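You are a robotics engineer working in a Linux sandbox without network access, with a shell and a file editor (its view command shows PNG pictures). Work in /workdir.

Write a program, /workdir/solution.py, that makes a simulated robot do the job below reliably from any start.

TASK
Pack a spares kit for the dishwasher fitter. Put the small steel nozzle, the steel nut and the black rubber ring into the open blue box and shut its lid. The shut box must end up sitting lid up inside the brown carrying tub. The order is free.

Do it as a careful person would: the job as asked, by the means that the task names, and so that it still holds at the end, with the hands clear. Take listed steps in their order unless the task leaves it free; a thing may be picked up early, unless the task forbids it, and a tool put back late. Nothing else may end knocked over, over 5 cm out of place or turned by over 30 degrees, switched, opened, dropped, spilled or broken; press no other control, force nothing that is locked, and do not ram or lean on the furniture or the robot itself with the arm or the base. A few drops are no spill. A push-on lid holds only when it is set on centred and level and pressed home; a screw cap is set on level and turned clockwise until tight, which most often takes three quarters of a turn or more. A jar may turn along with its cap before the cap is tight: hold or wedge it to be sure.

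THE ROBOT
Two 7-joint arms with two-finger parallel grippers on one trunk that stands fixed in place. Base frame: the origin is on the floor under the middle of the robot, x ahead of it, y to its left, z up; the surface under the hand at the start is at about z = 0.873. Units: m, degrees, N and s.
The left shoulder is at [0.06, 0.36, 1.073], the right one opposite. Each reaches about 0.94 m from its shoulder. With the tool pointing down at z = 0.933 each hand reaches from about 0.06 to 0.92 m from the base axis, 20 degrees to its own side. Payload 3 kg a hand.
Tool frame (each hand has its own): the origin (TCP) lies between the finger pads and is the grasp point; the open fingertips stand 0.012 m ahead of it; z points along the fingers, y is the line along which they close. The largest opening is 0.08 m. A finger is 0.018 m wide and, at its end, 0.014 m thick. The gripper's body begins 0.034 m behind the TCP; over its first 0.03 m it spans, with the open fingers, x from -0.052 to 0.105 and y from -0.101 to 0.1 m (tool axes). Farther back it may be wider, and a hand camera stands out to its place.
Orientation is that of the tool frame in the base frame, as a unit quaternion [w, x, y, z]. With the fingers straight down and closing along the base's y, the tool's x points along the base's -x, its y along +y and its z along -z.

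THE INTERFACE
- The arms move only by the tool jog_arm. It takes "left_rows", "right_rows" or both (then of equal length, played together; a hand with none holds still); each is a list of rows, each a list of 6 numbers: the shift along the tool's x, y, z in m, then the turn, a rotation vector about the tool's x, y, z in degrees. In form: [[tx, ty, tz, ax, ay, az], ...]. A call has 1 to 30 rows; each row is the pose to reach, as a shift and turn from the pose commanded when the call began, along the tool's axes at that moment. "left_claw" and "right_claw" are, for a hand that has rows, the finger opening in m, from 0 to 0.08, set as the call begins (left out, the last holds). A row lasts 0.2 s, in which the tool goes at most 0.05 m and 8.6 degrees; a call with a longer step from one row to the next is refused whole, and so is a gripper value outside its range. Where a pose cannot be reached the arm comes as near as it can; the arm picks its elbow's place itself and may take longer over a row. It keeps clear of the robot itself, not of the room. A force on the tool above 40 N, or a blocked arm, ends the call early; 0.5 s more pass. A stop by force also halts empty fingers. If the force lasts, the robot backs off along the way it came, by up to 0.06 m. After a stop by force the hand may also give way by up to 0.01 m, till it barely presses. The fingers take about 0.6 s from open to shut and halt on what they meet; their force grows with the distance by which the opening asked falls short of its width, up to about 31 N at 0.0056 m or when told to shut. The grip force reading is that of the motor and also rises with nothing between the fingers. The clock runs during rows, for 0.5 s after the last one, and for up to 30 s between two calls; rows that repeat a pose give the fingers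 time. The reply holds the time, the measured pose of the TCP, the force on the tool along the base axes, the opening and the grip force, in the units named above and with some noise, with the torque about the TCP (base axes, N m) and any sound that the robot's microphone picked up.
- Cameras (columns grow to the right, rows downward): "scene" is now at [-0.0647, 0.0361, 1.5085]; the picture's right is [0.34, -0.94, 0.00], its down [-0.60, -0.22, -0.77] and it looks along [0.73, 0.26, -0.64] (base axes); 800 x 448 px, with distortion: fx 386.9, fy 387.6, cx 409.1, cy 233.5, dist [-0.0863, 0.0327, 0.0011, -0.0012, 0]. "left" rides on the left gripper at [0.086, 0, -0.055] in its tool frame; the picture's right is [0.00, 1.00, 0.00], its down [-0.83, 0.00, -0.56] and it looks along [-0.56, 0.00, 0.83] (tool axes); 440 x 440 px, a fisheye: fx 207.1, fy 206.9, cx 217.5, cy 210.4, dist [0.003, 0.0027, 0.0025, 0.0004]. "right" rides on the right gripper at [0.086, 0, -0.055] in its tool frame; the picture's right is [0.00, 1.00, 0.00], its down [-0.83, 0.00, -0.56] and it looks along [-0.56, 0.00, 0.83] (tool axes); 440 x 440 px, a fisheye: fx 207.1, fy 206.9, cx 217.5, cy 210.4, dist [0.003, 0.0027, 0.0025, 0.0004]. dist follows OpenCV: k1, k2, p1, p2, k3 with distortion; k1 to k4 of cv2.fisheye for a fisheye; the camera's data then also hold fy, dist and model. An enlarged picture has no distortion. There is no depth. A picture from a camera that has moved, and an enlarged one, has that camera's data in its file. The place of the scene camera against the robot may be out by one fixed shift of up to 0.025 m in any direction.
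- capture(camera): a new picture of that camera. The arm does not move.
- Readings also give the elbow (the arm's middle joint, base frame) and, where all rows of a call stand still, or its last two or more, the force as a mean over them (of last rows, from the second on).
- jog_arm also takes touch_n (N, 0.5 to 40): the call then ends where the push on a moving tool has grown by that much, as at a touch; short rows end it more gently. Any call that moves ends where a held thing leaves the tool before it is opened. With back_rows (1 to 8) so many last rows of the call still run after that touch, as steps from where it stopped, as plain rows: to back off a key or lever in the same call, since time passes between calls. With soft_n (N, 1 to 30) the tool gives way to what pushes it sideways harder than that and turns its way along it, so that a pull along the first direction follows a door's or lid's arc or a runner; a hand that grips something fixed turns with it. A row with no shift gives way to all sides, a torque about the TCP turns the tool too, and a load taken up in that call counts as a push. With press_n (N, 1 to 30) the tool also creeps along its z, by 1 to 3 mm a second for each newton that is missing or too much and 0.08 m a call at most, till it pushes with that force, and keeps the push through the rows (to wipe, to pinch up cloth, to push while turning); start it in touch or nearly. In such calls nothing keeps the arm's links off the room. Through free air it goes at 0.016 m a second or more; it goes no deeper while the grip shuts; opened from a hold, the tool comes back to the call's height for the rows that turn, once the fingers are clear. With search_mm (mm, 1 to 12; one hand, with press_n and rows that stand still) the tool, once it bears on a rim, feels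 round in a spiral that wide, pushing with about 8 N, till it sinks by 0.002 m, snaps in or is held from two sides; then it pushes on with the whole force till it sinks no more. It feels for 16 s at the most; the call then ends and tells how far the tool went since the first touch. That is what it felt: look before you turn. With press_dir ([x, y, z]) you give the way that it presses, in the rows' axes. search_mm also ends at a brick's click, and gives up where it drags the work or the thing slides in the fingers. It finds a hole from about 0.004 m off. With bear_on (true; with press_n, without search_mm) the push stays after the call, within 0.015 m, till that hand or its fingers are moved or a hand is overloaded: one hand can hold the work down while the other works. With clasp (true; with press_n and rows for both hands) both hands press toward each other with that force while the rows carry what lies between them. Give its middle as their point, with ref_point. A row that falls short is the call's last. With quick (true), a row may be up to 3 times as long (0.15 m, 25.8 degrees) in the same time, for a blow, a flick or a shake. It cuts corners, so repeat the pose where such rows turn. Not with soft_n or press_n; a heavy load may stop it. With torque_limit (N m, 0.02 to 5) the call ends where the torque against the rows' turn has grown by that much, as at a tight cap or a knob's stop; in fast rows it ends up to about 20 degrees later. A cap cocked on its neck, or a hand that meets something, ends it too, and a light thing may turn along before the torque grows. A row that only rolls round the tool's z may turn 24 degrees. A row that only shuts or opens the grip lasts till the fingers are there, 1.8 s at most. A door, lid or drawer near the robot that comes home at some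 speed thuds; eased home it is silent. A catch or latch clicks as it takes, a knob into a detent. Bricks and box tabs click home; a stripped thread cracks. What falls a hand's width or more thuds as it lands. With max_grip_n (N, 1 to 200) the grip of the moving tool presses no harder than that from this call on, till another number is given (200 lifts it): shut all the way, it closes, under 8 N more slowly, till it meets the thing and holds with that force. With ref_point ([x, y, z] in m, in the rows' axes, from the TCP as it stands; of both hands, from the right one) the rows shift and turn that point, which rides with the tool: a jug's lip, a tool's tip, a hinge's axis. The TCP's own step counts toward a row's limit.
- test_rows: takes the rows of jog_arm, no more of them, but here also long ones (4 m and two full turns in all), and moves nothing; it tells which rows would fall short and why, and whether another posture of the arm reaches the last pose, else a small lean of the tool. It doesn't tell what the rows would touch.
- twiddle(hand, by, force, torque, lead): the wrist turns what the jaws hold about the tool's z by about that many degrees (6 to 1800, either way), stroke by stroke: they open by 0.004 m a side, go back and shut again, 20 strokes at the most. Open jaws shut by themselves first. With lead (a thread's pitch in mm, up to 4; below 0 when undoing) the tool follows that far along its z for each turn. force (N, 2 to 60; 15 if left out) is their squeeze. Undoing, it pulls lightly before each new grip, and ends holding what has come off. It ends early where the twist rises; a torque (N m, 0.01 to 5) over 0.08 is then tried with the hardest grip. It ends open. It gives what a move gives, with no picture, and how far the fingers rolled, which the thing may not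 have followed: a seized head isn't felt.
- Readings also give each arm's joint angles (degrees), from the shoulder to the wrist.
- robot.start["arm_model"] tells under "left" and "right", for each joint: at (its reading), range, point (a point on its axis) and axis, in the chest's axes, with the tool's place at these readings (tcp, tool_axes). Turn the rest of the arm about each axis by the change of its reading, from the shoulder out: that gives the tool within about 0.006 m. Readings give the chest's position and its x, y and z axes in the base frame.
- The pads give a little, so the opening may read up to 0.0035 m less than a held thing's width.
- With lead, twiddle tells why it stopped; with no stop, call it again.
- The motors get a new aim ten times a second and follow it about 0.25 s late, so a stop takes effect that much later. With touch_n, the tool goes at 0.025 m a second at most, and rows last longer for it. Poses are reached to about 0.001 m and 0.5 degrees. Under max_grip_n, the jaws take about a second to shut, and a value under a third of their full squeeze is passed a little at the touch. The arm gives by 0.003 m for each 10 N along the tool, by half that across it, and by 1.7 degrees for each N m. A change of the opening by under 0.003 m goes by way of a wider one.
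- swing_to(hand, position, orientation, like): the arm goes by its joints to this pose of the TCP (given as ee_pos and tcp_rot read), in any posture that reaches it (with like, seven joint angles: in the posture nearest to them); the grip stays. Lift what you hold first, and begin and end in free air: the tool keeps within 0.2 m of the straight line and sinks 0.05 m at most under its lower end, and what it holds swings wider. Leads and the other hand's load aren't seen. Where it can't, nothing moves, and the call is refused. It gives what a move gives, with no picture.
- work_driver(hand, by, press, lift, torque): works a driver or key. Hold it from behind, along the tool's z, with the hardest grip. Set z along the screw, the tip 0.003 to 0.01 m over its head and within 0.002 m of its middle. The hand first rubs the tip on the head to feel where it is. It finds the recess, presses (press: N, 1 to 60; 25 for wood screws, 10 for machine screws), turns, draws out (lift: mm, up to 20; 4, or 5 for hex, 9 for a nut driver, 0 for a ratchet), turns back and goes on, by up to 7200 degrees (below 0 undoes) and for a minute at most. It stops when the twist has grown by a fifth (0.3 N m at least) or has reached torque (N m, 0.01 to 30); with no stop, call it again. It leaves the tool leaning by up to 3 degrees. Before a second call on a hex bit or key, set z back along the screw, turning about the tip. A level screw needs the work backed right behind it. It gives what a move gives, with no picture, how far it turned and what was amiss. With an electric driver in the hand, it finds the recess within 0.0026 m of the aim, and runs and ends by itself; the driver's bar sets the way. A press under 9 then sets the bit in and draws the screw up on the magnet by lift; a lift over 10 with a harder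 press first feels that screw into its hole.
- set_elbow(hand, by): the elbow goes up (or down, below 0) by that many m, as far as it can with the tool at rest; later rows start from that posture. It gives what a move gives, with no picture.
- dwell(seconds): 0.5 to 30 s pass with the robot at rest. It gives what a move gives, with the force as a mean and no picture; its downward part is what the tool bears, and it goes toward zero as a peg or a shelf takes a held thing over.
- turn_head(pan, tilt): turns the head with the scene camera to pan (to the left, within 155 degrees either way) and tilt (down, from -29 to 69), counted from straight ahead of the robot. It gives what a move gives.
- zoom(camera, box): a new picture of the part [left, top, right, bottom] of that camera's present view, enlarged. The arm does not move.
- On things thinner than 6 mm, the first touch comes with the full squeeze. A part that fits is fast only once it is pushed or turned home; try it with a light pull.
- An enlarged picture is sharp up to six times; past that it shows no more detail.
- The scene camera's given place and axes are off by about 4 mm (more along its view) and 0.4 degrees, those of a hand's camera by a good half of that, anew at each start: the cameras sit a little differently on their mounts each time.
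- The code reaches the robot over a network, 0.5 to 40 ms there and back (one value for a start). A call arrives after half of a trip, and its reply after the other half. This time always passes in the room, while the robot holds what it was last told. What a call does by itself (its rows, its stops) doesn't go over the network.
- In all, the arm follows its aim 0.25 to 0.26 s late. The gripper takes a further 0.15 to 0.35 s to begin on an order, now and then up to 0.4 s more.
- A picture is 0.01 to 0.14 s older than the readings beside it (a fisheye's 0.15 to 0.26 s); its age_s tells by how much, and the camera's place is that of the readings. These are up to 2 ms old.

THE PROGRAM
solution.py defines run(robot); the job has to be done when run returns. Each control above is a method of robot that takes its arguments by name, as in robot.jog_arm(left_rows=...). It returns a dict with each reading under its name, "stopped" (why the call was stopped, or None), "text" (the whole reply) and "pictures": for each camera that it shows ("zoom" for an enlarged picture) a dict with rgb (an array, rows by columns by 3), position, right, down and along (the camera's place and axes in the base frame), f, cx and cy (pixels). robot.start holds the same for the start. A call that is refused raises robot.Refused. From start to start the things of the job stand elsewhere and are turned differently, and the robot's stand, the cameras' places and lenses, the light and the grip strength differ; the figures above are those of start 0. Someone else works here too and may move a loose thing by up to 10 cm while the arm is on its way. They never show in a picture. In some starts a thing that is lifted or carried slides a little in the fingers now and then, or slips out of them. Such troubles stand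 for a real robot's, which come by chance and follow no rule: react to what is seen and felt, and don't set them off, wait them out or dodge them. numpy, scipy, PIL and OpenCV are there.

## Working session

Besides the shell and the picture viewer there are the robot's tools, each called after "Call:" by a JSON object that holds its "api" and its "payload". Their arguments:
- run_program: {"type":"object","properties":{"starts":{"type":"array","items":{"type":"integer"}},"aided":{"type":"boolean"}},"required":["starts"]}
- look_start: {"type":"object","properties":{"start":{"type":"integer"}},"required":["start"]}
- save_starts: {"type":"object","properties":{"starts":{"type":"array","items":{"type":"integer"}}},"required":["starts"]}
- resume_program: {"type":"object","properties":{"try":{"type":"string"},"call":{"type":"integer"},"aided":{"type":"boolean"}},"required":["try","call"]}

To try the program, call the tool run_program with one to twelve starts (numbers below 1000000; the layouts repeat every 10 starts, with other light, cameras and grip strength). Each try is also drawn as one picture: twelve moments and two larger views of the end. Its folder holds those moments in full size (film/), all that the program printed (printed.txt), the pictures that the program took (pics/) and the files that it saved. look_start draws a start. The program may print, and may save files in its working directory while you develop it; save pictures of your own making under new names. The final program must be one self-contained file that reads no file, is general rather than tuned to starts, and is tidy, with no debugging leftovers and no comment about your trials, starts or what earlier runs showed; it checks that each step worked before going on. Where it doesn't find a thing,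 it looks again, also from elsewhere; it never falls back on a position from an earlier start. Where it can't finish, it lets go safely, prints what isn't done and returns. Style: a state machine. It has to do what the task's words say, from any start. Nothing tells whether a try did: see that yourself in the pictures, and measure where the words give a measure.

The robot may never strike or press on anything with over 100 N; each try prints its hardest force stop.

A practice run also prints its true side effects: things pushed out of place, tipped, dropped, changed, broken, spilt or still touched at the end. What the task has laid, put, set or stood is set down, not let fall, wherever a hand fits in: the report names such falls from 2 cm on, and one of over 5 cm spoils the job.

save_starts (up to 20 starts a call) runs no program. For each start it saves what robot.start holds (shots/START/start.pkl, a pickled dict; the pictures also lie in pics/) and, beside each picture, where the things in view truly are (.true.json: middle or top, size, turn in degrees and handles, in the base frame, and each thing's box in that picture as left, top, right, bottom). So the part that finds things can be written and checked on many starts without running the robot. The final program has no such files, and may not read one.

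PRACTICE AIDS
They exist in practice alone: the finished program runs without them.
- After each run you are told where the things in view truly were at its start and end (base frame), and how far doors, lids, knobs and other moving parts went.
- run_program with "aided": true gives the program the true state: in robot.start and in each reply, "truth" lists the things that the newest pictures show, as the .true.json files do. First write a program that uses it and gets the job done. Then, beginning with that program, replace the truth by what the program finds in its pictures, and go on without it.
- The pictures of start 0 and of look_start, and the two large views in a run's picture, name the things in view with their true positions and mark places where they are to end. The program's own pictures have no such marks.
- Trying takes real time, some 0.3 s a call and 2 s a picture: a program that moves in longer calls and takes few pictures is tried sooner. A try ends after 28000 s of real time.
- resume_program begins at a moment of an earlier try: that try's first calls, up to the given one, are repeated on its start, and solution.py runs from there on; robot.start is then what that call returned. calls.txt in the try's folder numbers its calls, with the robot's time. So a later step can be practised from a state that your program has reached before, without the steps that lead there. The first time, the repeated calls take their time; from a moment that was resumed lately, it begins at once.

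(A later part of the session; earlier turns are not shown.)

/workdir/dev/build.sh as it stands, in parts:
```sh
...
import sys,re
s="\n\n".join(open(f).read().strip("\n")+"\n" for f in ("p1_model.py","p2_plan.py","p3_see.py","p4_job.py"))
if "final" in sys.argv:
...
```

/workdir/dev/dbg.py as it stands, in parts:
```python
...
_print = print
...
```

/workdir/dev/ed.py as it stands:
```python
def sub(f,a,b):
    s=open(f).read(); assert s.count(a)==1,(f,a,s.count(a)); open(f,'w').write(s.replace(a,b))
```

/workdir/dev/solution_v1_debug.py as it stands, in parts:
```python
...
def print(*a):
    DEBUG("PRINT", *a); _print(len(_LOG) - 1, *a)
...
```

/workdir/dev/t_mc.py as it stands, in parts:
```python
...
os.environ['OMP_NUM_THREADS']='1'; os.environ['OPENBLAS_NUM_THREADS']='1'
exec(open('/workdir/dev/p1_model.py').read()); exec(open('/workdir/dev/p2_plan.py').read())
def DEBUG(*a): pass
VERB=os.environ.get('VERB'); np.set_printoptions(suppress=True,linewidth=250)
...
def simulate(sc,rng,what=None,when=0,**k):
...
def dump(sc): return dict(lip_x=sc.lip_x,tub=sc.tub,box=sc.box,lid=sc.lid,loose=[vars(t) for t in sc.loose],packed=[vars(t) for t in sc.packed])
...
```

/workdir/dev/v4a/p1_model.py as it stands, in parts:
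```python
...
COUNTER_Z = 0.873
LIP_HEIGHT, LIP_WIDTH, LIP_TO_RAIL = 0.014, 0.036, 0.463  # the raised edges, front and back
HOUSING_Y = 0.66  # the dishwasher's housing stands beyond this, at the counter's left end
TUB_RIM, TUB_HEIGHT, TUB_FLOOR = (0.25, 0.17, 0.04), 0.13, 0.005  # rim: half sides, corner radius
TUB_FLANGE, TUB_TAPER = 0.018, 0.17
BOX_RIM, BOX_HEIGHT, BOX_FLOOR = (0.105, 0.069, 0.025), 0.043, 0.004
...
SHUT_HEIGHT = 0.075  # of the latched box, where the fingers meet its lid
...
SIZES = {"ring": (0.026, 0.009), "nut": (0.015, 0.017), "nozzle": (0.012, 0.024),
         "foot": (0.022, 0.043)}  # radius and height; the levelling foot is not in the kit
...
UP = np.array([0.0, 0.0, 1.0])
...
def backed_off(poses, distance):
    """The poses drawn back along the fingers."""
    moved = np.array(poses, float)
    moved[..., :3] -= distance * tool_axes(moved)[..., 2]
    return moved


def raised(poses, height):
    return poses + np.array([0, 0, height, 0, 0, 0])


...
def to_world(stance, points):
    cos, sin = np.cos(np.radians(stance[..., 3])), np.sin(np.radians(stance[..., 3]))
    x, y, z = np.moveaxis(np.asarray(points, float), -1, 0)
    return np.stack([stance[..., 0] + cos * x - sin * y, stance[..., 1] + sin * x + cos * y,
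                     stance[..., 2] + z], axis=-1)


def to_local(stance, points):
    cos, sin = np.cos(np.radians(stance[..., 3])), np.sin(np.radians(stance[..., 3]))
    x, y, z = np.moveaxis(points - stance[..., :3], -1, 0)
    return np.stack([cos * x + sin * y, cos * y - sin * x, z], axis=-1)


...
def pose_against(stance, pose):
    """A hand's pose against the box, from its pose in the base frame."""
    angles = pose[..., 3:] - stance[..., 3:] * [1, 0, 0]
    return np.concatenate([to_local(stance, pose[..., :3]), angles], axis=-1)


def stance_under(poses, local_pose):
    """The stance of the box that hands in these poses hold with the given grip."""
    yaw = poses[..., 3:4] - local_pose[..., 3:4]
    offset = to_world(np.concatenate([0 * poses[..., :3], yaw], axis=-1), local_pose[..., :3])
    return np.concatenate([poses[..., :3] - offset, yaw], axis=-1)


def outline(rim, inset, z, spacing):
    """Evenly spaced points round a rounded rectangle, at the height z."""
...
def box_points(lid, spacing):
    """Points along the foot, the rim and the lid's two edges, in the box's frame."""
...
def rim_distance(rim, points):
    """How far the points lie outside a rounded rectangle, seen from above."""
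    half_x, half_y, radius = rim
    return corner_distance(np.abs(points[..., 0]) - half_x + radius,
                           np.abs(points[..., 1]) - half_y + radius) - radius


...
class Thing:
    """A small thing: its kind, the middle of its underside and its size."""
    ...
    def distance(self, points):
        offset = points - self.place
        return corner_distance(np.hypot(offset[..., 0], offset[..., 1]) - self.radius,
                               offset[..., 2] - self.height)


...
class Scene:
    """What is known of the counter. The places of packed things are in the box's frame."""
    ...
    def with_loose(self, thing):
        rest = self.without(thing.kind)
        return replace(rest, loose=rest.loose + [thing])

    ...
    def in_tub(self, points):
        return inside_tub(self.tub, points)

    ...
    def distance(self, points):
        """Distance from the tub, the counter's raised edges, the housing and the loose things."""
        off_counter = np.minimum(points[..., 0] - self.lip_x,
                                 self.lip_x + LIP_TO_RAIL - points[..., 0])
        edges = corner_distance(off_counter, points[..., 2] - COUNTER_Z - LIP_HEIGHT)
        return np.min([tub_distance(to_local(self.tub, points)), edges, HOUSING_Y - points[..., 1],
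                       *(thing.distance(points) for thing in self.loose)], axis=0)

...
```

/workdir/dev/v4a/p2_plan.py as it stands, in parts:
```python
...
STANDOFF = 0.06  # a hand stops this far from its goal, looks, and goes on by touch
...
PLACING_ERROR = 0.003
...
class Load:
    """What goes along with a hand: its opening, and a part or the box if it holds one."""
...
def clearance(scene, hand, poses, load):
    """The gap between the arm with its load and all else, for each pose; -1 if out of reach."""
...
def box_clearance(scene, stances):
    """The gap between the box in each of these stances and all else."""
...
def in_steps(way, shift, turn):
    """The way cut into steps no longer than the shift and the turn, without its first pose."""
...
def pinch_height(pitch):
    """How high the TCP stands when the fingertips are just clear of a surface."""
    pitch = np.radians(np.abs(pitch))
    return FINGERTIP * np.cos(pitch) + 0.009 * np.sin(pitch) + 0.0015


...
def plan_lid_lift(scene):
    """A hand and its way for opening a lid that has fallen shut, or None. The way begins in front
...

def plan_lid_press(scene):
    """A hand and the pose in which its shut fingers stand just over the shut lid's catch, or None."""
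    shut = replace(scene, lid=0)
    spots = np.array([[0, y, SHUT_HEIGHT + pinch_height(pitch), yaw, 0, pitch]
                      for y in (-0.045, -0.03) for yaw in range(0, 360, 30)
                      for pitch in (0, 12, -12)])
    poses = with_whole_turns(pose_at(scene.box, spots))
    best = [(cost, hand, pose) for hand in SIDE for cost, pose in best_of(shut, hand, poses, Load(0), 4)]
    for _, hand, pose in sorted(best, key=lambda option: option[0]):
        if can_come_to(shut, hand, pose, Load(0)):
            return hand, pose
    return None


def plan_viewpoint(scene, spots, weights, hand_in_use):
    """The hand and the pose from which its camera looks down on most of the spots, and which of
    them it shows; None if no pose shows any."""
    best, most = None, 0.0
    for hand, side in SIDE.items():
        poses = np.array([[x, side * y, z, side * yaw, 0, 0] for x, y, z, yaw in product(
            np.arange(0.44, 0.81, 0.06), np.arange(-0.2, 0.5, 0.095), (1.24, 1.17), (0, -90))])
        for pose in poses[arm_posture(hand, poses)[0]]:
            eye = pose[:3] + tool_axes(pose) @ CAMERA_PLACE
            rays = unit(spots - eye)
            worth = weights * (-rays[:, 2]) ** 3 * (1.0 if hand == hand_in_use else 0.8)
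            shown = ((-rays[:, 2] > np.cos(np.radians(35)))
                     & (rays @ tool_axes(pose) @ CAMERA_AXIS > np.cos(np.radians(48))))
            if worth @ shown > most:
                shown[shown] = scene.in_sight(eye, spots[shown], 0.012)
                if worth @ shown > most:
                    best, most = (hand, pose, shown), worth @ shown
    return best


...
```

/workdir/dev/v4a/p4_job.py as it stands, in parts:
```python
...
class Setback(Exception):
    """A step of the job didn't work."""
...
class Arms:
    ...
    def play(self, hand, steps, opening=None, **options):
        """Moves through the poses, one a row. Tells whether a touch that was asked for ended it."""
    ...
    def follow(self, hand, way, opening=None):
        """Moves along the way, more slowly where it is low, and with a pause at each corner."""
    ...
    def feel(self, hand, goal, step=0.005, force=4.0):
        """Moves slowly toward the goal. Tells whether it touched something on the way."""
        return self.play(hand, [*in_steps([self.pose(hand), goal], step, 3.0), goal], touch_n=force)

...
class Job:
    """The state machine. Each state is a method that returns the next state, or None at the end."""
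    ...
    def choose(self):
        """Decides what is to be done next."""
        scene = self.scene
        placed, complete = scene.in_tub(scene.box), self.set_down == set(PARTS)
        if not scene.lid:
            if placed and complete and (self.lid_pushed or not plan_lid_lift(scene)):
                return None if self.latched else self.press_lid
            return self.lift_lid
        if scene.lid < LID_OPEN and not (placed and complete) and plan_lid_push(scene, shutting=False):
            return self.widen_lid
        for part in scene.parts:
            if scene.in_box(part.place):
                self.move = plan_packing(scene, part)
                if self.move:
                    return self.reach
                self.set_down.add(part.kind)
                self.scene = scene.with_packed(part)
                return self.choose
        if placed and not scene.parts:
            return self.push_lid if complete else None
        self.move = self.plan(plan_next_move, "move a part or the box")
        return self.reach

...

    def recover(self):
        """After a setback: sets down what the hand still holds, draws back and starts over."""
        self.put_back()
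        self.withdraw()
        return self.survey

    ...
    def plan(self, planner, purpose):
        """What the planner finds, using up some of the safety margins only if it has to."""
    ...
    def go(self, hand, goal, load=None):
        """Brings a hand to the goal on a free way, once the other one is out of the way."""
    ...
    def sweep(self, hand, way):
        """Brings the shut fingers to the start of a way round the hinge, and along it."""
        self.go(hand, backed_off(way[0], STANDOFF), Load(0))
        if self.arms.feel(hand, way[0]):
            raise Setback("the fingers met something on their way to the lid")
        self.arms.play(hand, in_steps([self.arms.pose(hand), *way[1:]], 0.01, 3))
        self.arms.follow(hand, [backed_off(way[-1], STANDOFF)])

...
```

```bash
cd /workdir/dev; cat > t_mc2.py <<'E'
from t_mc import *
def random_scene(rng):
    U=rng.uniform
    while True:
        lip=U(0.33,0.45)
        tub=np.array([lip+U(0.15,0.30),U(0.15,0.43),COUNTER_Z,90+U(-20,20) if U()<0.8 else U(-12,12)])
        foot=to_world(tub,outline(TUB_RIM,TUB_FLANGE+TUB_TAPER*TUB_HEIGHT,0,0.02))
        if foot[:,0].min()<lip or foot[:,0].max()>lip+LIP_TO_RAIL or to_world(tub,outline(TUB_RIM,0,0,0.02))[:,1].max()>HOUSING_Y+0.01: continue
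        box=np.array([lip+U(0.15,0.38),U(-0.28,0.02),COUNTER_Z,U(-180,180)])
        sc=Scene(lip,tub,box)
        if box_clearance(sc,box[None])[0]<0.0: continue
        ok=True
        for kind,(a,b,c,d) in dict(nut=(0.02,0.3,-0.47,-0.08),nozzle=(0.03,0.25,-0.43,0.06),ring=(0.05,0.42,-0.47,-0.25),foot=(0.32,0.43,-0.62,-0.22)).items():
            for _ in range(50):
                t=Thing(kind,np.array([lip+U(a,b),U(c,d),COUNTER_Z]),*SIZES[kind]); p=t.place+0.01*UP
                flat=np.vstack(box_points(105,0.01)); flat=to_world(box,flat)
                if min([np.linalg.norm((o.place-t.place)[:2])-o.radius for o in sc.loose]+[np.linalg.norm((flat-p)[:,:2],axis=1).min(),rim_distance(TUB_RIM,to_local(tub,p)),rim_distance(BOX_RIM,to_local(box,p))])>t.radius+0.02 and sc.distance(p)>t.radius:
                    sc=sc.with_loose(t); break
            else: ok=False
        if ok: return sc
def two(i):
    rng=np.random.default_rng(1000+i); t=time.time(); sc0=random_scene(rng)
    what=(None,None,'box','part')[i%4]
    ok,log,sc=simulate(sc0,rng,what,rng.integers(0,2))
    print(i,'ok  ' if ok else 'FAIL',' '.join(log),f'{time.time()-t:.0f}s',flush=True)
    if not ok: pickle.dump(dump(sc),open(f'/tmp/stuck2_{i}.pkl','wb'))
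    return ok
if __name__=='__main__':
    from multiprocessing import Pool
    with Pool(1 if VERB else 2) as p: r=p.map(two,eval(sys.argv[1]),1)
    print(sum(r),'of',len(r))
E
timeout 570 python t_mc2.py "range(0,60)"
```

```text
0 ok   r.ring^12/12 r.nut^12/12 l.nozzle^-12/-12 r.boxT 4s
1 ok   r.ring^12/12 r.nut r.nozzle r.boxT 5s
2 ok   *box r.ring r.nut r.nozzle l.boxT 6s
4 ok   r.ring^-12/-12 r.nut r.nozzle^-12/-12 r.boxT 3s
5 ok   r.ring^12/12 r.nut r.nozzle r.boxT^12/12 3s
6 ok   r.ring *box l.nut^12/12 r.nozzle l.boxT^-12/-12 6s
7 ok   r.ring *nut r.nut r.nozzle l.boxT 5s
8 ok   r.ring^12/12 r.nut^12/12 r.nozzle^-12/-12 l.boxT^-12/-12 4s
9 ok   r.ring r.nut^-24/-12 r.nozzle l.boxT 5s
10 ok   *box r.ring r.nut r.nozzle l.boxT 6s
3 ok   r.boxT r.nutT r.ringT^-12/-12 r.nozzleT^-24/-12 60s
11 ok   r.box^12/12 *ring r.box^12/12 r.ring r.nut r.nozzle r.boxT 26s
12 ok   r.ring r.nut r.nozzle r.boxT 4s
13 ok   r.ring^12/12 r.nut r.nozzle^-12/-12 r.boxT 4s
15 ok   *ring r.ring^-12/-12 r.nut^-12/-12 r.nozzle^12/12 l.boxT^12/12 5s
14 ok   *box r.ring^-12/-12 r.nut^-12/-12 l.nozzle l.boxT^-12/-12 7s
17 ok   r.ring^12/12 r.nut r.nozzle l.boxT^-12/-12 4s
16 ok   r.ring^-12/12 l.nut l.nozzle l.boxT 6s
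19 ok   *ring r.ring r.nut^-12/-12 r.nozzle^-12/-12 r.boxT^12/12 4s
18 ok   *box r.ring^-12/-12 r.nut r.nozzle^-12/-12 r.box l.boxT 15s
21 ok   r.ring r.nut r.nozzle r.boxT^12/12 4s
22 ok   r.nut^-12/0 *box r.ring^-12/-12 r.nozzle^12/12 r.boxT^-12/-12 4s
23 ok   r.ring *nut r.nut r.nozzle^-24/-12 r.boxT 5s
20 ok   r.box r.ring r.nut r.nozzle l.boxT 25s
24 ok   l.ring r.nut r.nozzle l.boxT 4s
26 ok   *box r.ring r.nut r.nozzle l.boxT 5s
27 ok   r.ring^-12/-12 *nut r.nut^-12/-12 r.nozzle l.boxT 4s
25 ok   r.box r.ring r.nut r.nozzle^-24/-24 r.boxT 14s
28 ok   r.ring r.nut r.nozzle l.boxT 4s
29 ok   r.ring r.nut r.nozzle l.boxT 4s
31 ok   r.ring *nut r.nut r.nozzle l.boxT 7s
32 ok   l.ring^-12/-12 r.nut^24/12 r.nozzle^12/12 r.box^12/12 l.boxT^24/24 5s
33 ok   r.ring r.nut r.nozzle l.boxT 4s
34 ok   *box r.ring^-12/-12 r.nut r.nozzle l.boxT^-12/-12 4s
35 ok   r.ring *nut r.nut r.nozzle l.boxT 5s
30 ok   r.box *box r.ring r.nut r.nozzle^-24/-12 r.boxT 29s
36 ok   r.ring^-12/-12 r.nut^12/12 r.nozzle^-12/-12 r.boxT 4s
37 ok   r.ring^12/12 r.nut^12/12 r.nozzle^-12/0 l.boxT^-12/-12 4s
38 ok   r.ring *box r.nut r.nozzle r.boxT 5s
39 ok   *ring r.ring r.nut r.nozzle l.boxT 7s
40 ok   r.ring^24/24 r.nut r.nozzle l.boxT 4s
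41 ok   r.ring^12/12 r.nut^-12/-12 r.nozzle^-12/-12 l.boxT 4s
42 ok   r.ring^12/12 *box r.nut^12/12 r.nozzle^12/12 r.boxT^-12/-12 4s
44 ok   r.ring^-12/-12 r.nut r.nozzle r.boxT^12/12 3s
43 ok   r.ring *nut r.nut r.nozzle l.boxT 6s
45 ok   r.ring^-24/-24 r.nut r.nozzle l.boxT 5s
46 ok   *box r.ring^12/12 r.nut r.nozzle l.boxT 5s
47 ok   r.ring^12/12 *nut r.nut^12/12 r.nozzle^-12/-12 r.boxT 4s
48 ok   r.ring r.nut r.nozzle l.boxT^12/12 3s
49 ok   r.ring^12/12 r.nut^-12/-12 r.nozzle^12/12 l.boxT 5s
50 ok   r.ring *box r.nut r.nozzle l.boxT^12/12 5s
51 ok   *ring r.ring r.nut r.nozzle l.boxT 6s
52 ok   r.ring^-12/-12 r.nut l.nozzle l.boxT 4s
53 ok   r.ring^-12/-12 r.nut^12/12 r.nozzle^-12/-12 l.boxT^-12/-12 3s
54 ok   l.ring *box r.nut^12/12 r.nozzle^24/24 l.boxT 6s
55 ok   r.ring^12/12 *nut r.nut r.nozzle^-24/0 l.boxT^12/12 5s
56 ok   r.ring r.nut r.nozzle l.boxT 4s
57 ok   r.ring^-24/-24 r.nut r.nozzle^24/24 r.boxT 4s
58 ok   *box r.ring r.nut r.nozzle r.boxT 6s
59 ok   *ring r.ring r.nut r.nozzle l.boxT^-12/-12 6s
60 of 60
```

```bash
cd /workdir; ls runs | sed 's/_start.*//' | uniq -c | tr '\n' ' '; echo; grep -l INJECT runs/*/printed.txt | while read f; do echo "$(dirname $f | xargs basename): $(grep -v '^cpu' $f | sed 's/; the commanded.*//' | cut -c1-90 | tr '\n' '|')"; done | grep "INJECT box" | cut -c1-520
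```

```text
      1 002       1 003       1 004       1 005       1 006       1 007       1 008       1 009       3 010       1 011       1 012       1 013       1 014       1 015       1 016      10 017       2 018       8 019       1 020       1 021       1 022       4 023       3 024      10 025       1 026       1 027       1 028       1 029       1 030       1 031       1 032       1 033       6 034       8 035      12 036       1 037       4 038       4 039       3 040       2 041       2 042      12 043      12 044 
024_start22: INJECT nozzle [ 0.54  0.04  0.95 -0.79 -0.14 20.03]|88 carry: injected|INJECT box [ 6.600e-01  1.000e-02  1.060e+00 -5.653e+01  8.570e+00  5.000e-02]|148 carry: injected|196 inspect: the box or its lid is not where it should be|240 The kit is packed, shut and in the tub.|
024_start24: INJECT box [ 5.6000e-01 -1.1000e-01  1.0600e+00 -1.7596e+02  8.5800e+00 -1.2170e+01]|78 carry: injected|115 carry: the right hand fell short of its goal|160 carry: the right hand fell short of its goal|204 carry: the right hand fell short of its goal|247 carry: the right hand fell short of its goal|INJECT nozzle [ 5.200e-01  1.400e-01  1.060e+00  6.254e+01 -2.000e-02  7.920e+00]|369 carry: injected|396 choose: no free way was found for the next move|420 choose: no free way was found for the next move|4
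035_start20: INJECT box [ 0.58 -0.04  0.96 -6.67 -8.74  0.07]|46 carry: injected|102 grip: stopped in row 4 (left hand): the held thing left the tool|INJECT nozzle [ 0.6  -0.11  0.95 -5.87  0.24 20.09]|199 carry: injected|264 The kit is packed, shut and in the tub.|
035_start21: INJECT nozzle [ 0.63 -0.22  1.02 64.03  0.09  7.92]|94 carry: injected|INJECT box [ 0.65 -0.14  0.96 21.27  8.98 -0.05]|166 carry: injected|209 inspect: a part that was set down is not to be seen in the box|290 The nozzle was set down in the box, but couldn't be made out there afterwards.|290 The kit is packed, shut and in the tub.|
035_start22: INJECT nozzle [ 0.71  0.02  0.95 -2.29  0.    0.  ]|90 carry: injected|INJECT box [ 6.6000e-01  2.1000e-01  1.0600e+00 -1.2101e+02  8.8300e+00  1.0000e-02]|144 carry: injected|193 inspect: the box or its lid is not where it should be|239 The kit is packed, shut and in the tub.|
035_start23: 56 grip: stopped in row 10 (right hand): the force on the tool passed its limit at 40 N (t|INJECT nozzle [  0.66  -0.15   1.06 108.79  -0.4    8.04]|116 carry: injected|INJECT box [ 6.700e-01 -4.000e-02  1.060e+00  2.596e+01  8.710e+00 -1.000e-02]|147 carry: injected|164 lift_lid: no free way was found to open the lid|180 lift_lid: no free way was found to open the lid|196 lift_lid: no free way was found to open the lid|198 Not done: the box is not in the tub; the lid is not pressed shut.|
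035_start25: 36 carry: stopped in row 5 (right hand): the held thing left the tool|74 grip: stopped in row 5 (right hand): the held thing left the tool|INJECT nozzle [  0.71  -0.23   1.1  141.28  -0.17  19.58]|163 carry: injected|INJECT box [  0.57   0.24   1.06 -15.67   8.85 -11.81]|240 carry: injected|336 The kit is packed, shut and in the tub.|
035_start26: INJECT nozzle [ 5.800e-01 -4.400e-01  9.500e-01  1.049e+02  4.000e-02  7.850e+00]|88 carry: injected|INJECT box [ 0.76 -0.24  1.06 79.43  8.81 -0.16]|140 carry: injected|188 inspect: the box or its lid is not where it should be|216 The kit is packed, shut and in the tub.|
035_start27: INJECT nozzle [ 0.67 -0.19  0.95 40.54 -0.13 19.94]|90 carry: injected|INJECT box [  0.65  -0.22   1.06 -92.36   8.65 -11.95]|124 carry: injected|196 The kit is packed, shut and in the tub.|
035_start28: INJECT nozzle [ 6.1000e-01 -2.5000e-01  1.0200e+00  1.3222e+02 -7.0000e-02  8.3700e+00]|86 carry: injected|INJECT box [ 0.68  0.11  1.04 -7.84  8.6   0.25]|148 carry: injected|220 The kit is packed, shut and in the tub.|
```

```bash
cd /workdir/dev; python - <<'E'
import sys; sys.path.insert(0,'.')
from ed import sub
sub('p2_plan.py','''def plan_lid_press(scene):
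    """A hand and the pose in which its shut fingers stand just over the shut lid's catch, or None."""
    shut = replace(scene, lid=0)
    spots = np.array([[0, y, SHUT_HEIGHT + pinch_height(pitch), yaw, 0, pitch]
                      for y in (-0.045, -0.03) for yaw in range(0, 360, 30)
                      for pitch in (0, 12, -12)])
''','''def plan_lid_press(scene, ys=(-0.045, -0.03)):
    """A hand and the pose in which its shut fingers stand just over the shut lid, or None. They
    stand near its catch, unless other places across the lid are given."""
    shut = replace(scene, lid=0)
    spots = np.array([[0, y, SHUT_HEIGHT + pinch_height(pitch), yaw, 0, pitch]
                      for y, yaw, pitch in product(ys, range(0, 360, 30), (0, 12, -12))])
''')
sub('p2_plan.py','''def plan_viewpoint(scene,''','''def plan_box_slide(scene):
    """A hand and its way for sliding the shut box, with the fingers on the middle of its lid, to
    where the lid can be lifted with room to spare; or None."""
    found = plan_lid_press(scene, [0])
    if not found:
        return None
    hand, pose = found
    load = Load(0, box_grip=pose_against(scene.box, pose))
    for distance, angle in product((0.04, 0.08, 0.12, 0.16, 0.2), np.radians(range(0, 360, 45))):
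        way = np.linspace(pose, pose + distance * np.r_[np.cos(angle), np.sin(angle), 0, 0, 0, 0], 12)
        gaps = clearance(scene, hand, way, load)
        after = replace(scene, box=stance_under(way[-1], load.box_grip), slack=scene.slack - PLACING_ERROR)
        if gaps.min() > min(gaps[0] - 0.002, 0) and plan_lid_lift(after):
            return hand, way
    return None


def plan_viewpoint(scene,''')
E
cat > t_slide.py <<'E'
from t_mc2 import *
def three(i):
    rng=np.random.default_rng(2000+i); t=time.time(); sc=random_scene(rng)
    sc=replace(sc,loose=[x for x in sc.loose if x.kind=='foot'],lid=0)
    for _ in range(500):
        f=rng.uniform(0,1); p=sc.box[:2]*(1-f)+sc.tub[:2]*f+rng.normal(0,0.03,2)
        b=np.r_[p,COUNTER_Z,rng.uniform(-180,180)]
        if not sc.in_tub(b) and box_clearance(sc,b[None])[0]>-0.012: break
    sc=replace(sc,box=b)
    a=plan(sc,plan_lid_lift)[0]
    s=None if a else plan(sc,plan_box_slide)[0]
    print(i,(b-[sc.lip_x,0,0,0]).round(2),'lift' if a else ('slide',s[0],(s[1][-1]-s[1][0])[:2].round(2)) if s else 'NONE',f'{time.time()-t:.0f}s',flush=True)
    return 0 if a else 1 if s else 2
if __name__=='__main__':
    from multiprocessing import Pool
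    with Pool(2) as p: r=p.map(three,eval(sys.argv[1]),1)
    print(np.bincount(r))
E
timeout 570 python t_slide.py "range(0,80)" | grep -v lift
```

```text
1 [  0.17  -0.2    0.87 171.9 ] ('slide', 'right', array([-0.03, -0.03])) 0s
6 [ 0.29  0.01  0.87 82.94] ('slide', 'right', array([-0.04,  0.  ])) 0s
7 [   0.26   -0.17    0.87 -153.41] ('slide', 'right', array([-0.03, -0.03])) 0s
11 [  0.29  -0.     0.87 154.47] ('slide', 'right', array([ 0.  , -0.08])) 0s
18 [ 0.3  -0.16  0.87 15.07] ('slide', 'right', array([ 0.03, -0.03])) 0s
23 [  0.22   0.03   0.87 -28.62] ('slide', 'left', array([-0.06, -0.06])) 0s
27 [ 0.3  -0.15  0.87 84.66] ('slide', 'right', array([-0.04,  0.  ])) 0s
29 [   0.21   -0.07    0.87 -175.02] ('slide', 'right', array([ 0.  , -0.08])) 0s
31 [  0.34   0.03   0.87 -14.93] ('slide', 'left', array([-0.03, -0.03])) 0s
33 [ 0.27 -0.08  0.87 20.17] ('slide', 'right', array([ 0.  , -0.04])) 0s
36 [  0.29  -0.07   0.87 -98.12] ('slide', 'right', array([-0.03, -0.03])) 0s
34 [ 0.26 -0.03  0.87 38.45] ('slide', 'right', array([-0.06, -0.06])) 0s
37 [  0.27  -0.06   0.87 -42.64] ('slide', 'left', array([-0.04,  0.  ])) 0s
39 [  0.33  -0.03   0.87 141.22] ('slide', 'right', array([-0.08, -0.08])) 0s
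38 [  0.21  -0.12   0.87 129.16] ('slide', 'left', array([ 0.  , -0.04])) 0s
40 [  0.22  -0.08   0.87 -52.13] ('slide', 'right', array([ 0.  , -0.04])) 0s
43 [  0.19   0.03   0.87 -32.96] ('slide', 'right', array([-0.06, -0.06])) 0s
41 [  0.28   0.02   0.87 158.01] ('slide', 'left', array([-0.06, -0.06])) 0s
45 [  0.2   -0.09   0.87 -52.15] ('slide', 'right', array([0.04, 0.  ])) 0s
49 [ 0.23 -0.    0.87 -4.97] ('slide', 'right', array([-0.03, -0.03])) 0s
53 [  0.2    0.01   0.87 113.77] ('slide', 'left', array([-0.03, -0.03])) 0s
54 [  0.31  -0.05   0.87 134.72] ('slide', 'right', array([-0.06, -0.06])) 0s
58 [   0.23   -0.13    0.87 -134.35] ('slide', 'left', array([-0.03, -0.03])) 0s
62 [  0.3   -0.17   0.87 -18.31] ('slide', 'right', array([-0.03, -0.03])) 0s
67 [ 0.35 -0.02  0.87 10.31] ('slide', 'right', array([-0.04,  0.  ])) 0s
64 [   0.31   -0.03    0.87 -143.54] ('slide', 'right', array([-0.06, -0.06])) 0s
68 [  0.18  -0.07   0.87 -27.41] ('slide', 'right', array([-0.06, -0.06])) 0s
69 [   0.31   -0.11    0.87 -115.81] ('slide', 'right', array([-0.03, -0.03])) 0s
74 [  0.21  -0.04   0.87 -12.66] ('slide', 'right', array([-0.03, -0.03])) 0s
72 [  0.23  -0.02   0.87 164.04] ('slide', 'right', array([ 0.  , -0.08])) 0s
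79 [  0.21   0.03   0.87 166.21] ('slide', 'right', array([ 0.  , -0.08])) 0s
[49 31]
```

```bash
cd /workdir/dev; python - <<'E'
import sys; sys.path.insert(0,'.')
from ed import sub
sub('p4_job.py','''            return self.lift_lid
        if scene.lid <''','''            return self.slide_box if not plan_lid_lift(scene) and plan_box_slide(scene) else self.lift_lid
        if scene.lid <''')
sub('p4_job.py','''    def recover(self):''','''    def slide_box(self):
        """Slides a box whose lid has fallen shut to where there is room to open it."""
        hand, way = plan_box_slide(self.scene)
        self.go(hand, backed_off(way[0], STANDOFF), Load(0))
        if not self.arms.feel(hand, raised(way[0], -0.012), 0.003):
            raise Setback("the fingers didn't meet the lid")
        self.arms.play(hand, in_steps(way - way[0] + self.arms.pose(hand), 0.006, 3), press_n=10)
        self.arms.follow(hand, [backed_off(self.arms.pose(hand), STANDOFF)])
        self.scene = replace(self.scene, box=self.scene.box + (way[-1] - way[0])[:4])
        return self.inspect

    def recover(self):''')
E
cat > x9.py <<'E'
# shut the lid on the counter at once, and make the job slide the box before it lifts the lid
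_choose=Job.choose; _S=[0]
def _truth(self,tag):
    T={t['name']:t for t in self.arms.robot.capture(camera=self.hand).get('truth',[])}; b,l=T.get('lunch box'),T.get('lunch box lid')
    _print(tag,b and (b['centre'],b['yaw']),l and l['now'],'model',self.scene.box.round(3))
def choose(self):
    _S[0]+=1
    if _S[0]==1:
        self.sweep(*self.plan(plan_lid_push,'x')); self.scene=replace(self.scene,lid=0.0); return self.inspect
    if _S[0] in (2,3) and plan_box_slide(self.scene):
        _truth(self,'before'); return self.slide_box
    if _S[0] in (3,4): _truth(self,'after')
    if _S[0]>3 and self.scene.lid: _truth(self,'opened'); return None
    return _choose(self)
choose.__name__='choose'
Job.choose=choose
E
./build.sh x9.py
```

```text
(no output)
```

Call:
{"api": "run_program", "payload": {"starts": [22,23,25,27], "aided": true}}

```text
start 22: the program ran to its end; ended at 269 s after 104 calls; force stops 0; side effects: none; picture: runs/045_start22/film.png
truly, at the start (base frame, m): rinse nozzle middle [0.47, 0.05, 0.885], turned -171.0 degrees; lunch box middle [0.718, -0.005, 0.894], turned -68.0 degrees; wash arm nut middle [0.538, -0.097, 0.881], turned 72.0 degrees; drain seal middle [0.632, -0.299, 0.876], turned 143.0 degrees; clearing tub middle [0.666, 0.424, 0.938], turned -74.0 degrees; lunch box lid middle [0.821, 0.037, 0.983], turned to 105.0 degrees (shut 0.0, open 105.0)
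truly, at the end (base frame, m): rinse nozzle middle [0.47, 0.05, 0.885], turned -171.0 degrees; lunch box middle [0.718, -0.005, 0.894], turned -68.0 degrees; wash arm nut middle [0.538, -0.097, 0.881], turned 72.0 degrees; drain seal middle [0.632, -0.299, 0.876], turned 143.0 degrees; clearing tub middle [0.666, 0.424, 0.938], turned -74.0 degrees; lunch box lid middle [0.821, 0.037, 0.983], turned to 105.0 degrees (shut 0.0, open 105.0)
truly, parts that move: lunch box lid turns from 0 (shut) to 105 (open) degrees: 105 at the start, 105 to 105 on the way, 105 at the end
20 choose: no free way was found to x
before ([0.718, -0.005, 0.894], -68.0) 105.0 model [ 7.19000e-01 -5.00000e-03  8.73000e-01  2.92709e+02]
43 slide_box: the fingers didn't meet the lid
before ([0.718, -0.005, 0.894], -68.0) 105.0 model [ 7.20000e-01 -5.00000e-03  8.73000e-01  2.93371e+02]
79 slide_box: the fingers didn't meet the lid
after ([0.718, -0.005, 0.894], -68.0) 105.0 model [ 7.20000e-01 -5.00000e-03  8.73000e-01  2.93267e+02]
opened ([0.718, -0.005, 0.894], -68.0) 105.0 model [ 7.20000e-01 -5.00000e-03  8.73000e-01  2.93267e+02]
100 Not done: the ring is not in the box; the nut is not in the box; the nozzle is not in the box; the box is not in the tub; the lid is not pressed shut.
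cpu 123 pics 49

start 23: the program ran to its end; ended at 179 s after 69 calls; force stops 0; side effects: none; picture: runs/045_start23/film.png
truly, at the start (base frame, m): rinse nozzle middle [0.388, -0.007, 0.885], turned -129.0 degrees; lunch box middle [0.685, -0.115, 0.894], turned 44.0 degrees; wash arm nut middle [0.453, -0.111, 0.881], turned 1.0 degrees; drain seal middle [0.586, -0.39, 0.876], turned 72.0 degrees; clearing tub middle [0.555, 0.333, 0.938], turned -107.0 degrees; lunch box lid middle [0.607, -0.035, 0.983], turned to 105.0 degrees (shut 0.0, open 105.0); levelling foot middle [0.674, -0.444, 0.894], turned -90.0 degrees
truly, at the end (base frame, m): rinse nozzle middle [0.388, -0.007, 0.885], turned -129.0 degrees; lunch box middle [0.677, -0.044, 0.894], turned 42.0 degrees; wash arm nut middle [0.453, -0.111, 0.881], turned 1.0 degrees; drain seal middle [0.586, -0.39, 0.876], turned 72.0 degrees; clearing tub middle [0.544, 0.345, 0.938], turned -109.0 degrees; lunch box lid middle [0.606, 0.035, 0.986], turned to 100.0 degrees (shut 0.0, open 105.0)
truly, parts that move: lunch box lid turns from 0 (shut) to 105 (open) degrees: 105 at the start, -0 to 105 on the way, 100 at the end
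before ([0.685, -0.115, 0.894], 44.0) -0.0 model [ 0.686 -0.114  0.873 43.795]
before ([0.687, -0.082, 0.894], 44.0) -0.0 model [ 0.683 -0.083  0.873 43.805]
after ([0.688, -0.05, 0.894], 43.0) -0.0 model [ 0.684 -0.051  0.873 43.773]
opened ([0.677, -0.044, 0.894], 42.0) 100.0 model [ 0.675 -0.045  0.873 42.167]
65 Not done: the ring is not in the box; the nut is not in the box; the nozzle is not in the box; the box is not in the tub; the lid is not pressed shut.
cpu 51 pics 21

start 25: the program ran to its end; ended at 230 s after 90 calls; force stops 0; side effects: none; picture: runs/045_start25/film.png
truly, at the start (base frame, m): rinse nozzle middle [0.53, -0.303, 0.885], turned 146.0 degrees; lunch box middle [0.764, -0.236, 0.894], turned 103.0 degrees; wash arm nut middle [0.487, -0.205, 0.881], turned -70.0 degrees; drain seal middle [0.591, -0.456, 0.876], turned -135.0 degrees; clearing tub middle [0.585, 0.318, 0.938], turned -105.0 degrees; lunch box lid middle [0.655, -0.261, 0.983], turned to 105.0 degrees (shut 0.0, open 105.0)
truly, at the end (base frame, m): rinse nozzle middle [0.53, -0.303, 0.885], turned 146.0 degrees; lunch box middle [0.68, -0.209, 0.894], turned 102.0 degrees; wash arm nut middle [0.487, -0.205, 0.881], turned -70.0 degrees; drain seal middle [0.591, -0.456, 0.876], turned -135.0 degrees; clearing tub middle [0.585, 0.318, 0.938], turned -105.0 degrees; lunch box lid middle [0.571, -0.232, 0.983], turned to 105.0 degrees (shut 0.0, open 105.0)
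truly, parts that move: lunch box lid turns from 0 (shut) to 105 (open) degrees: 105 at the start, -0 to 105 on the way, 105 at the end
before ([0.764, -0.236, 0.894], 103.0) -0.0 model [  0.762  -0.237   0.873 102.837]
before ([0.726, -0.236, 0.894], 102.0) -0.0 model [  0.723  -0.237   0.873 102.434]
after ([0.727, -0.199, 0.894], 102.0) -0.0 model [  0.724  -0.2     0.873 102.183]
58 inspect: the box or its lid is not where it should be
opened ([0.68, -0.209, 0.894], 102.0) 105.0 model [  0.675  -0.209   0.873 102.282]
86 Not done: the ring is not in the box; the nut is not in the box; the nozzle is not in the box; the box is not in the tub; the lid is not pressed shut.
cpu 82 pics 35

start 27: the program ran to its end; ended at 171 s after 68 calls; force stops 0; side effects: none; picture: runs/045_start27/film.png
truly, at the start (base frame, m): rinse nozzle middle [0.558, -0.194, 0.885], turned -77.0 degrees; lunch box middle [0.761, -0.211, 0.894], turned 177.0 degrees; wash arm nut middle [0.414, -0.145, 0.881], turned -167.0 degrees; drain seal middle [0.57, -0.423, 0.876], turned 85.0 degrees; clearing tub middle [0.624, 0.155, 0.938], turned -8.0 degrees; lunch box lid middle [0.756, -0.323, 0.983], turned to 105.0 degrees (shut 0.0, open 105.0); levelling foot middle [0.724, -0.556, 0.894], turned -90.0 degrees
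truly, at the end (base frame, m): rinse nozzle middle [0.558, -0.194, 0.885], turned -77.0 degrees; lunch box middle [0.695, -0.243, 0.894], turned 176.0 degrees; wash arm nut middle [0.414, -0.145, 0.881], turned -167.0 degrees; drain seal middle [0.57, -0.423, 0.876], turned 85.0 degrees; clearing tub middle [0.624, 0.155, 0.938], turned -8.0 degrees; lunch box lid middle [0.687, -0.355, 0.983], turned to 105.0 degrees (shut 0.0, open 105.0)
truly, parts that move: lunch box lid turns from 0 (shut) to 105 (open) degrees: 105 at the start, -0 to 105 on the way, 105 at the end
before ([0.761, -0.211, 0.894], 177.0) -0.0 model [  0.759  -0.211   0.873 177.144]
before ([0.723, -0.211, 0.894], 177.0) -0.0 model [  0.722  -0.212   0.873 176.836]
after ([0.699, -0.236, 0.894], 176.0) -0.0 model [  0.697  -0.236   0.873 176.118]
opened ([0.695, -0.243, 0.894], 176.0) 105.0 model [  0.694  -0.246   0.873 175.889]
64 Not done: the ring is not in the box; the nut is not in the box; the nozzle is not in the box; the box is not in the tub; the lid is not pressed shut.
cpu 53 pics 23
```

```bash
cd /workdir; grep -n -A16 "STATE lift_lid" runs/045_start25/trace.txt | cut -c1-200;  grep -n -A9 "STATE slide_box" runs/045_start25/trace.txt | cut -c1-200 | head -12; grep -n -A14 "STATE lift_lid" runs/045_start23/trace.txt | cut -c1-200
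```

```text
71:STATE lift_lid
72-   47 132.400 r [0.769 -0.193 1.094 12.3 0.203 -0.252] F [-1.2, 0.3, 0.2] w 0.080 0.000  
73-   48 137.700 r [0.821 -0.179 0.994 12.3 0.203 -0.252] F [-0.8, -0.4, 0.2] w 0.080 0.000  
74-   49 capture 
75-box 0.011 [0.724 -0.199 0.873 102.2] 0.000
76-   50 141.500 r [0.820 -0.176 0.933 12.3 -0.191 0.366] F [0.0, 0.2, 0.3] w 0.080 0.100  
77-   51 145.000 r [0.792 -0.184 0.933 11.9 0.078 -0.354] F [0.6, 0.5, 0.3] w 0.080 0.100  
78-   52 147.800 r [0.792 -0.184 0.933 11.9 0.078 -0.354] F [-0.7, -0.8, 1.0] w 0.070 11.200  
79-   53 154.300 r [0.635 -0.218 1.070 11.9 -0.090 0.240] F [0.8, 0.5, -0.7] w 0.070 11.100  
80-   54 155.300 r [0.620 -0.221 1.070 12.4 -0.126 -0.102] F [-0.2, 0.3, 6.7] w 0.070 10.900  
81-   55 158.000 r [0.620 -0.222 1.071 12.4 -0.089 0.240] F [0.6, -0.1, 0.0] w 0.080 0.000  
82-   56 159.600 r [0.621 -0.223 1.126 12.4 -0.089 0.240] F [0.0, 0.3, 0.2] w 0.080 0.000  
83-STATE inspect
84-   57 163.000 r [0.679 -0.181 1.240 89.9 -0.243 -0.081] F [-0.3, -0.8, 0.4] w 0.080 0.100  
85-   58 capture 
86-box 0.019 [0.676 -0.210 0.873 102.4] 105.000 0.198 [0.638 -0.218 0.873 101.8] 85.000 0.302 [0.616 -0.222 0.873 100.7] 75.000 0.376 [0.607 -0.225 0.873 104.1] 65.000 0.508 [0.597 -0.226 0.873 134.6]
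87-PRINT inspect: the box or its lid is not where it should be
49:STATE slide_box
50-   33 85.900 r [0.763 -0.237 1.098 42.8 0.084 0.213] F [-0.7, 0.3, 0.4] w 0.000 24.500  
51-   34 89.900 r [0.762 -0.237 1.024 42.9 -0.297 -0.129] F [0.1, -0.3, 0.2] w 0.000 24.700  
52-   35 95.200 r [0.762 -0.239 0.960 42.8 -0.172 0.190] F [0.3, 1.3, -0.2] w 0.000 25.000 stopped in row 24 (right hand): the force on the tool changed by as much as was asked; the commanded 
53-   36 97.900 r [0.725 -0.238 0.960 42.8 -0.404 -0.088] F [2.6, 0.7, 9.0] w 0.000 24.800  
54-   37 99.500 r [0.722 -0.239 1.014 42.8 -0.213 0.084] F [-0.6, -0.4, 0.2] w 0.000 24.400  
55-STATE inspect
56-   38 103.200 r [0.680 -0.180 1.240 89.9 0.324 -0.162] F [0.1, 0.4, -0.1] w 0.000 24.800  
57-   39 capture 
58-box 0.508 [0.785 -0.220 0.873 102.7] 105.000 0.247 [0.742 -0.231 0.873 102.6] 85.000 0.268 [0.740 -0.230 0.873 102.4] 75.000 0.265 [0.739 -0.231 0.873 102.8] 65.000 0.030 [0.723 -0.237 0.873 102.4]
--
60:STATE slide_box
77:STATE lift_lid
78-   52 141.400 r [0.753 -0.121 1.097 133.8 0.135 -0.316] F [-1.1, 0.2, 0.5] w 0.080 0.100  
79-   53 146.300 r [0.752 -0.121 0.992 133.9 0.211 0.090] F [-0.1, -0.4, -0.2] w 0.080 0.000  
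80-   54 capture 
81-box 0.008 [0.685 -0.050 0.873 42.9] 0.000
82-   55 149.900 r [0.752 -0.122 0.934 132.9 0.059 0.151] F [-0.3, -0.2, -0.4] w 0.080 0.100  
83-   56 153.600 r [0.732 -0.101 0.933 132.9 -0.118 -0.302] F [0.3, -1.0, 0.5] w 0.080 0.100  
84-   57 155.900 r [0.732 -0.101 0.933 132.9 -0.118 -0.302] F [0.1, 0.2, 0.6] w 0.070 8.600  
85-   58 162.500 r [0.624 0.017 1.069 132.7 0.013 0.256] F [1.8, -1.0, 3.1] w 0.070 9.000  
86-   59 163.400 r [0.612 0.029 1.068 132.7 0.013 0.256] F [0.9, -0.9, 5.5] w 0.070 9.300  
87-   60 165.700 r [0.612 0.029 1.068 132.7 0.072 0.407] F [0.5, 1.2, 1.8] w 0.080 0.000  
88-   61 167.200 r [0.610 0.028 1.125 132.7 -0.256 0.013] F [-1.0, -0.1, 0.4] w 0.080 0.000  
89-STATE inspect
90-   62 169.600 r [0.680 0.012 1.168 90.4 0.000 0.000] F [0.1, 0.8, 0.0] w 0.080 0.000  
91-   63 capture 
```

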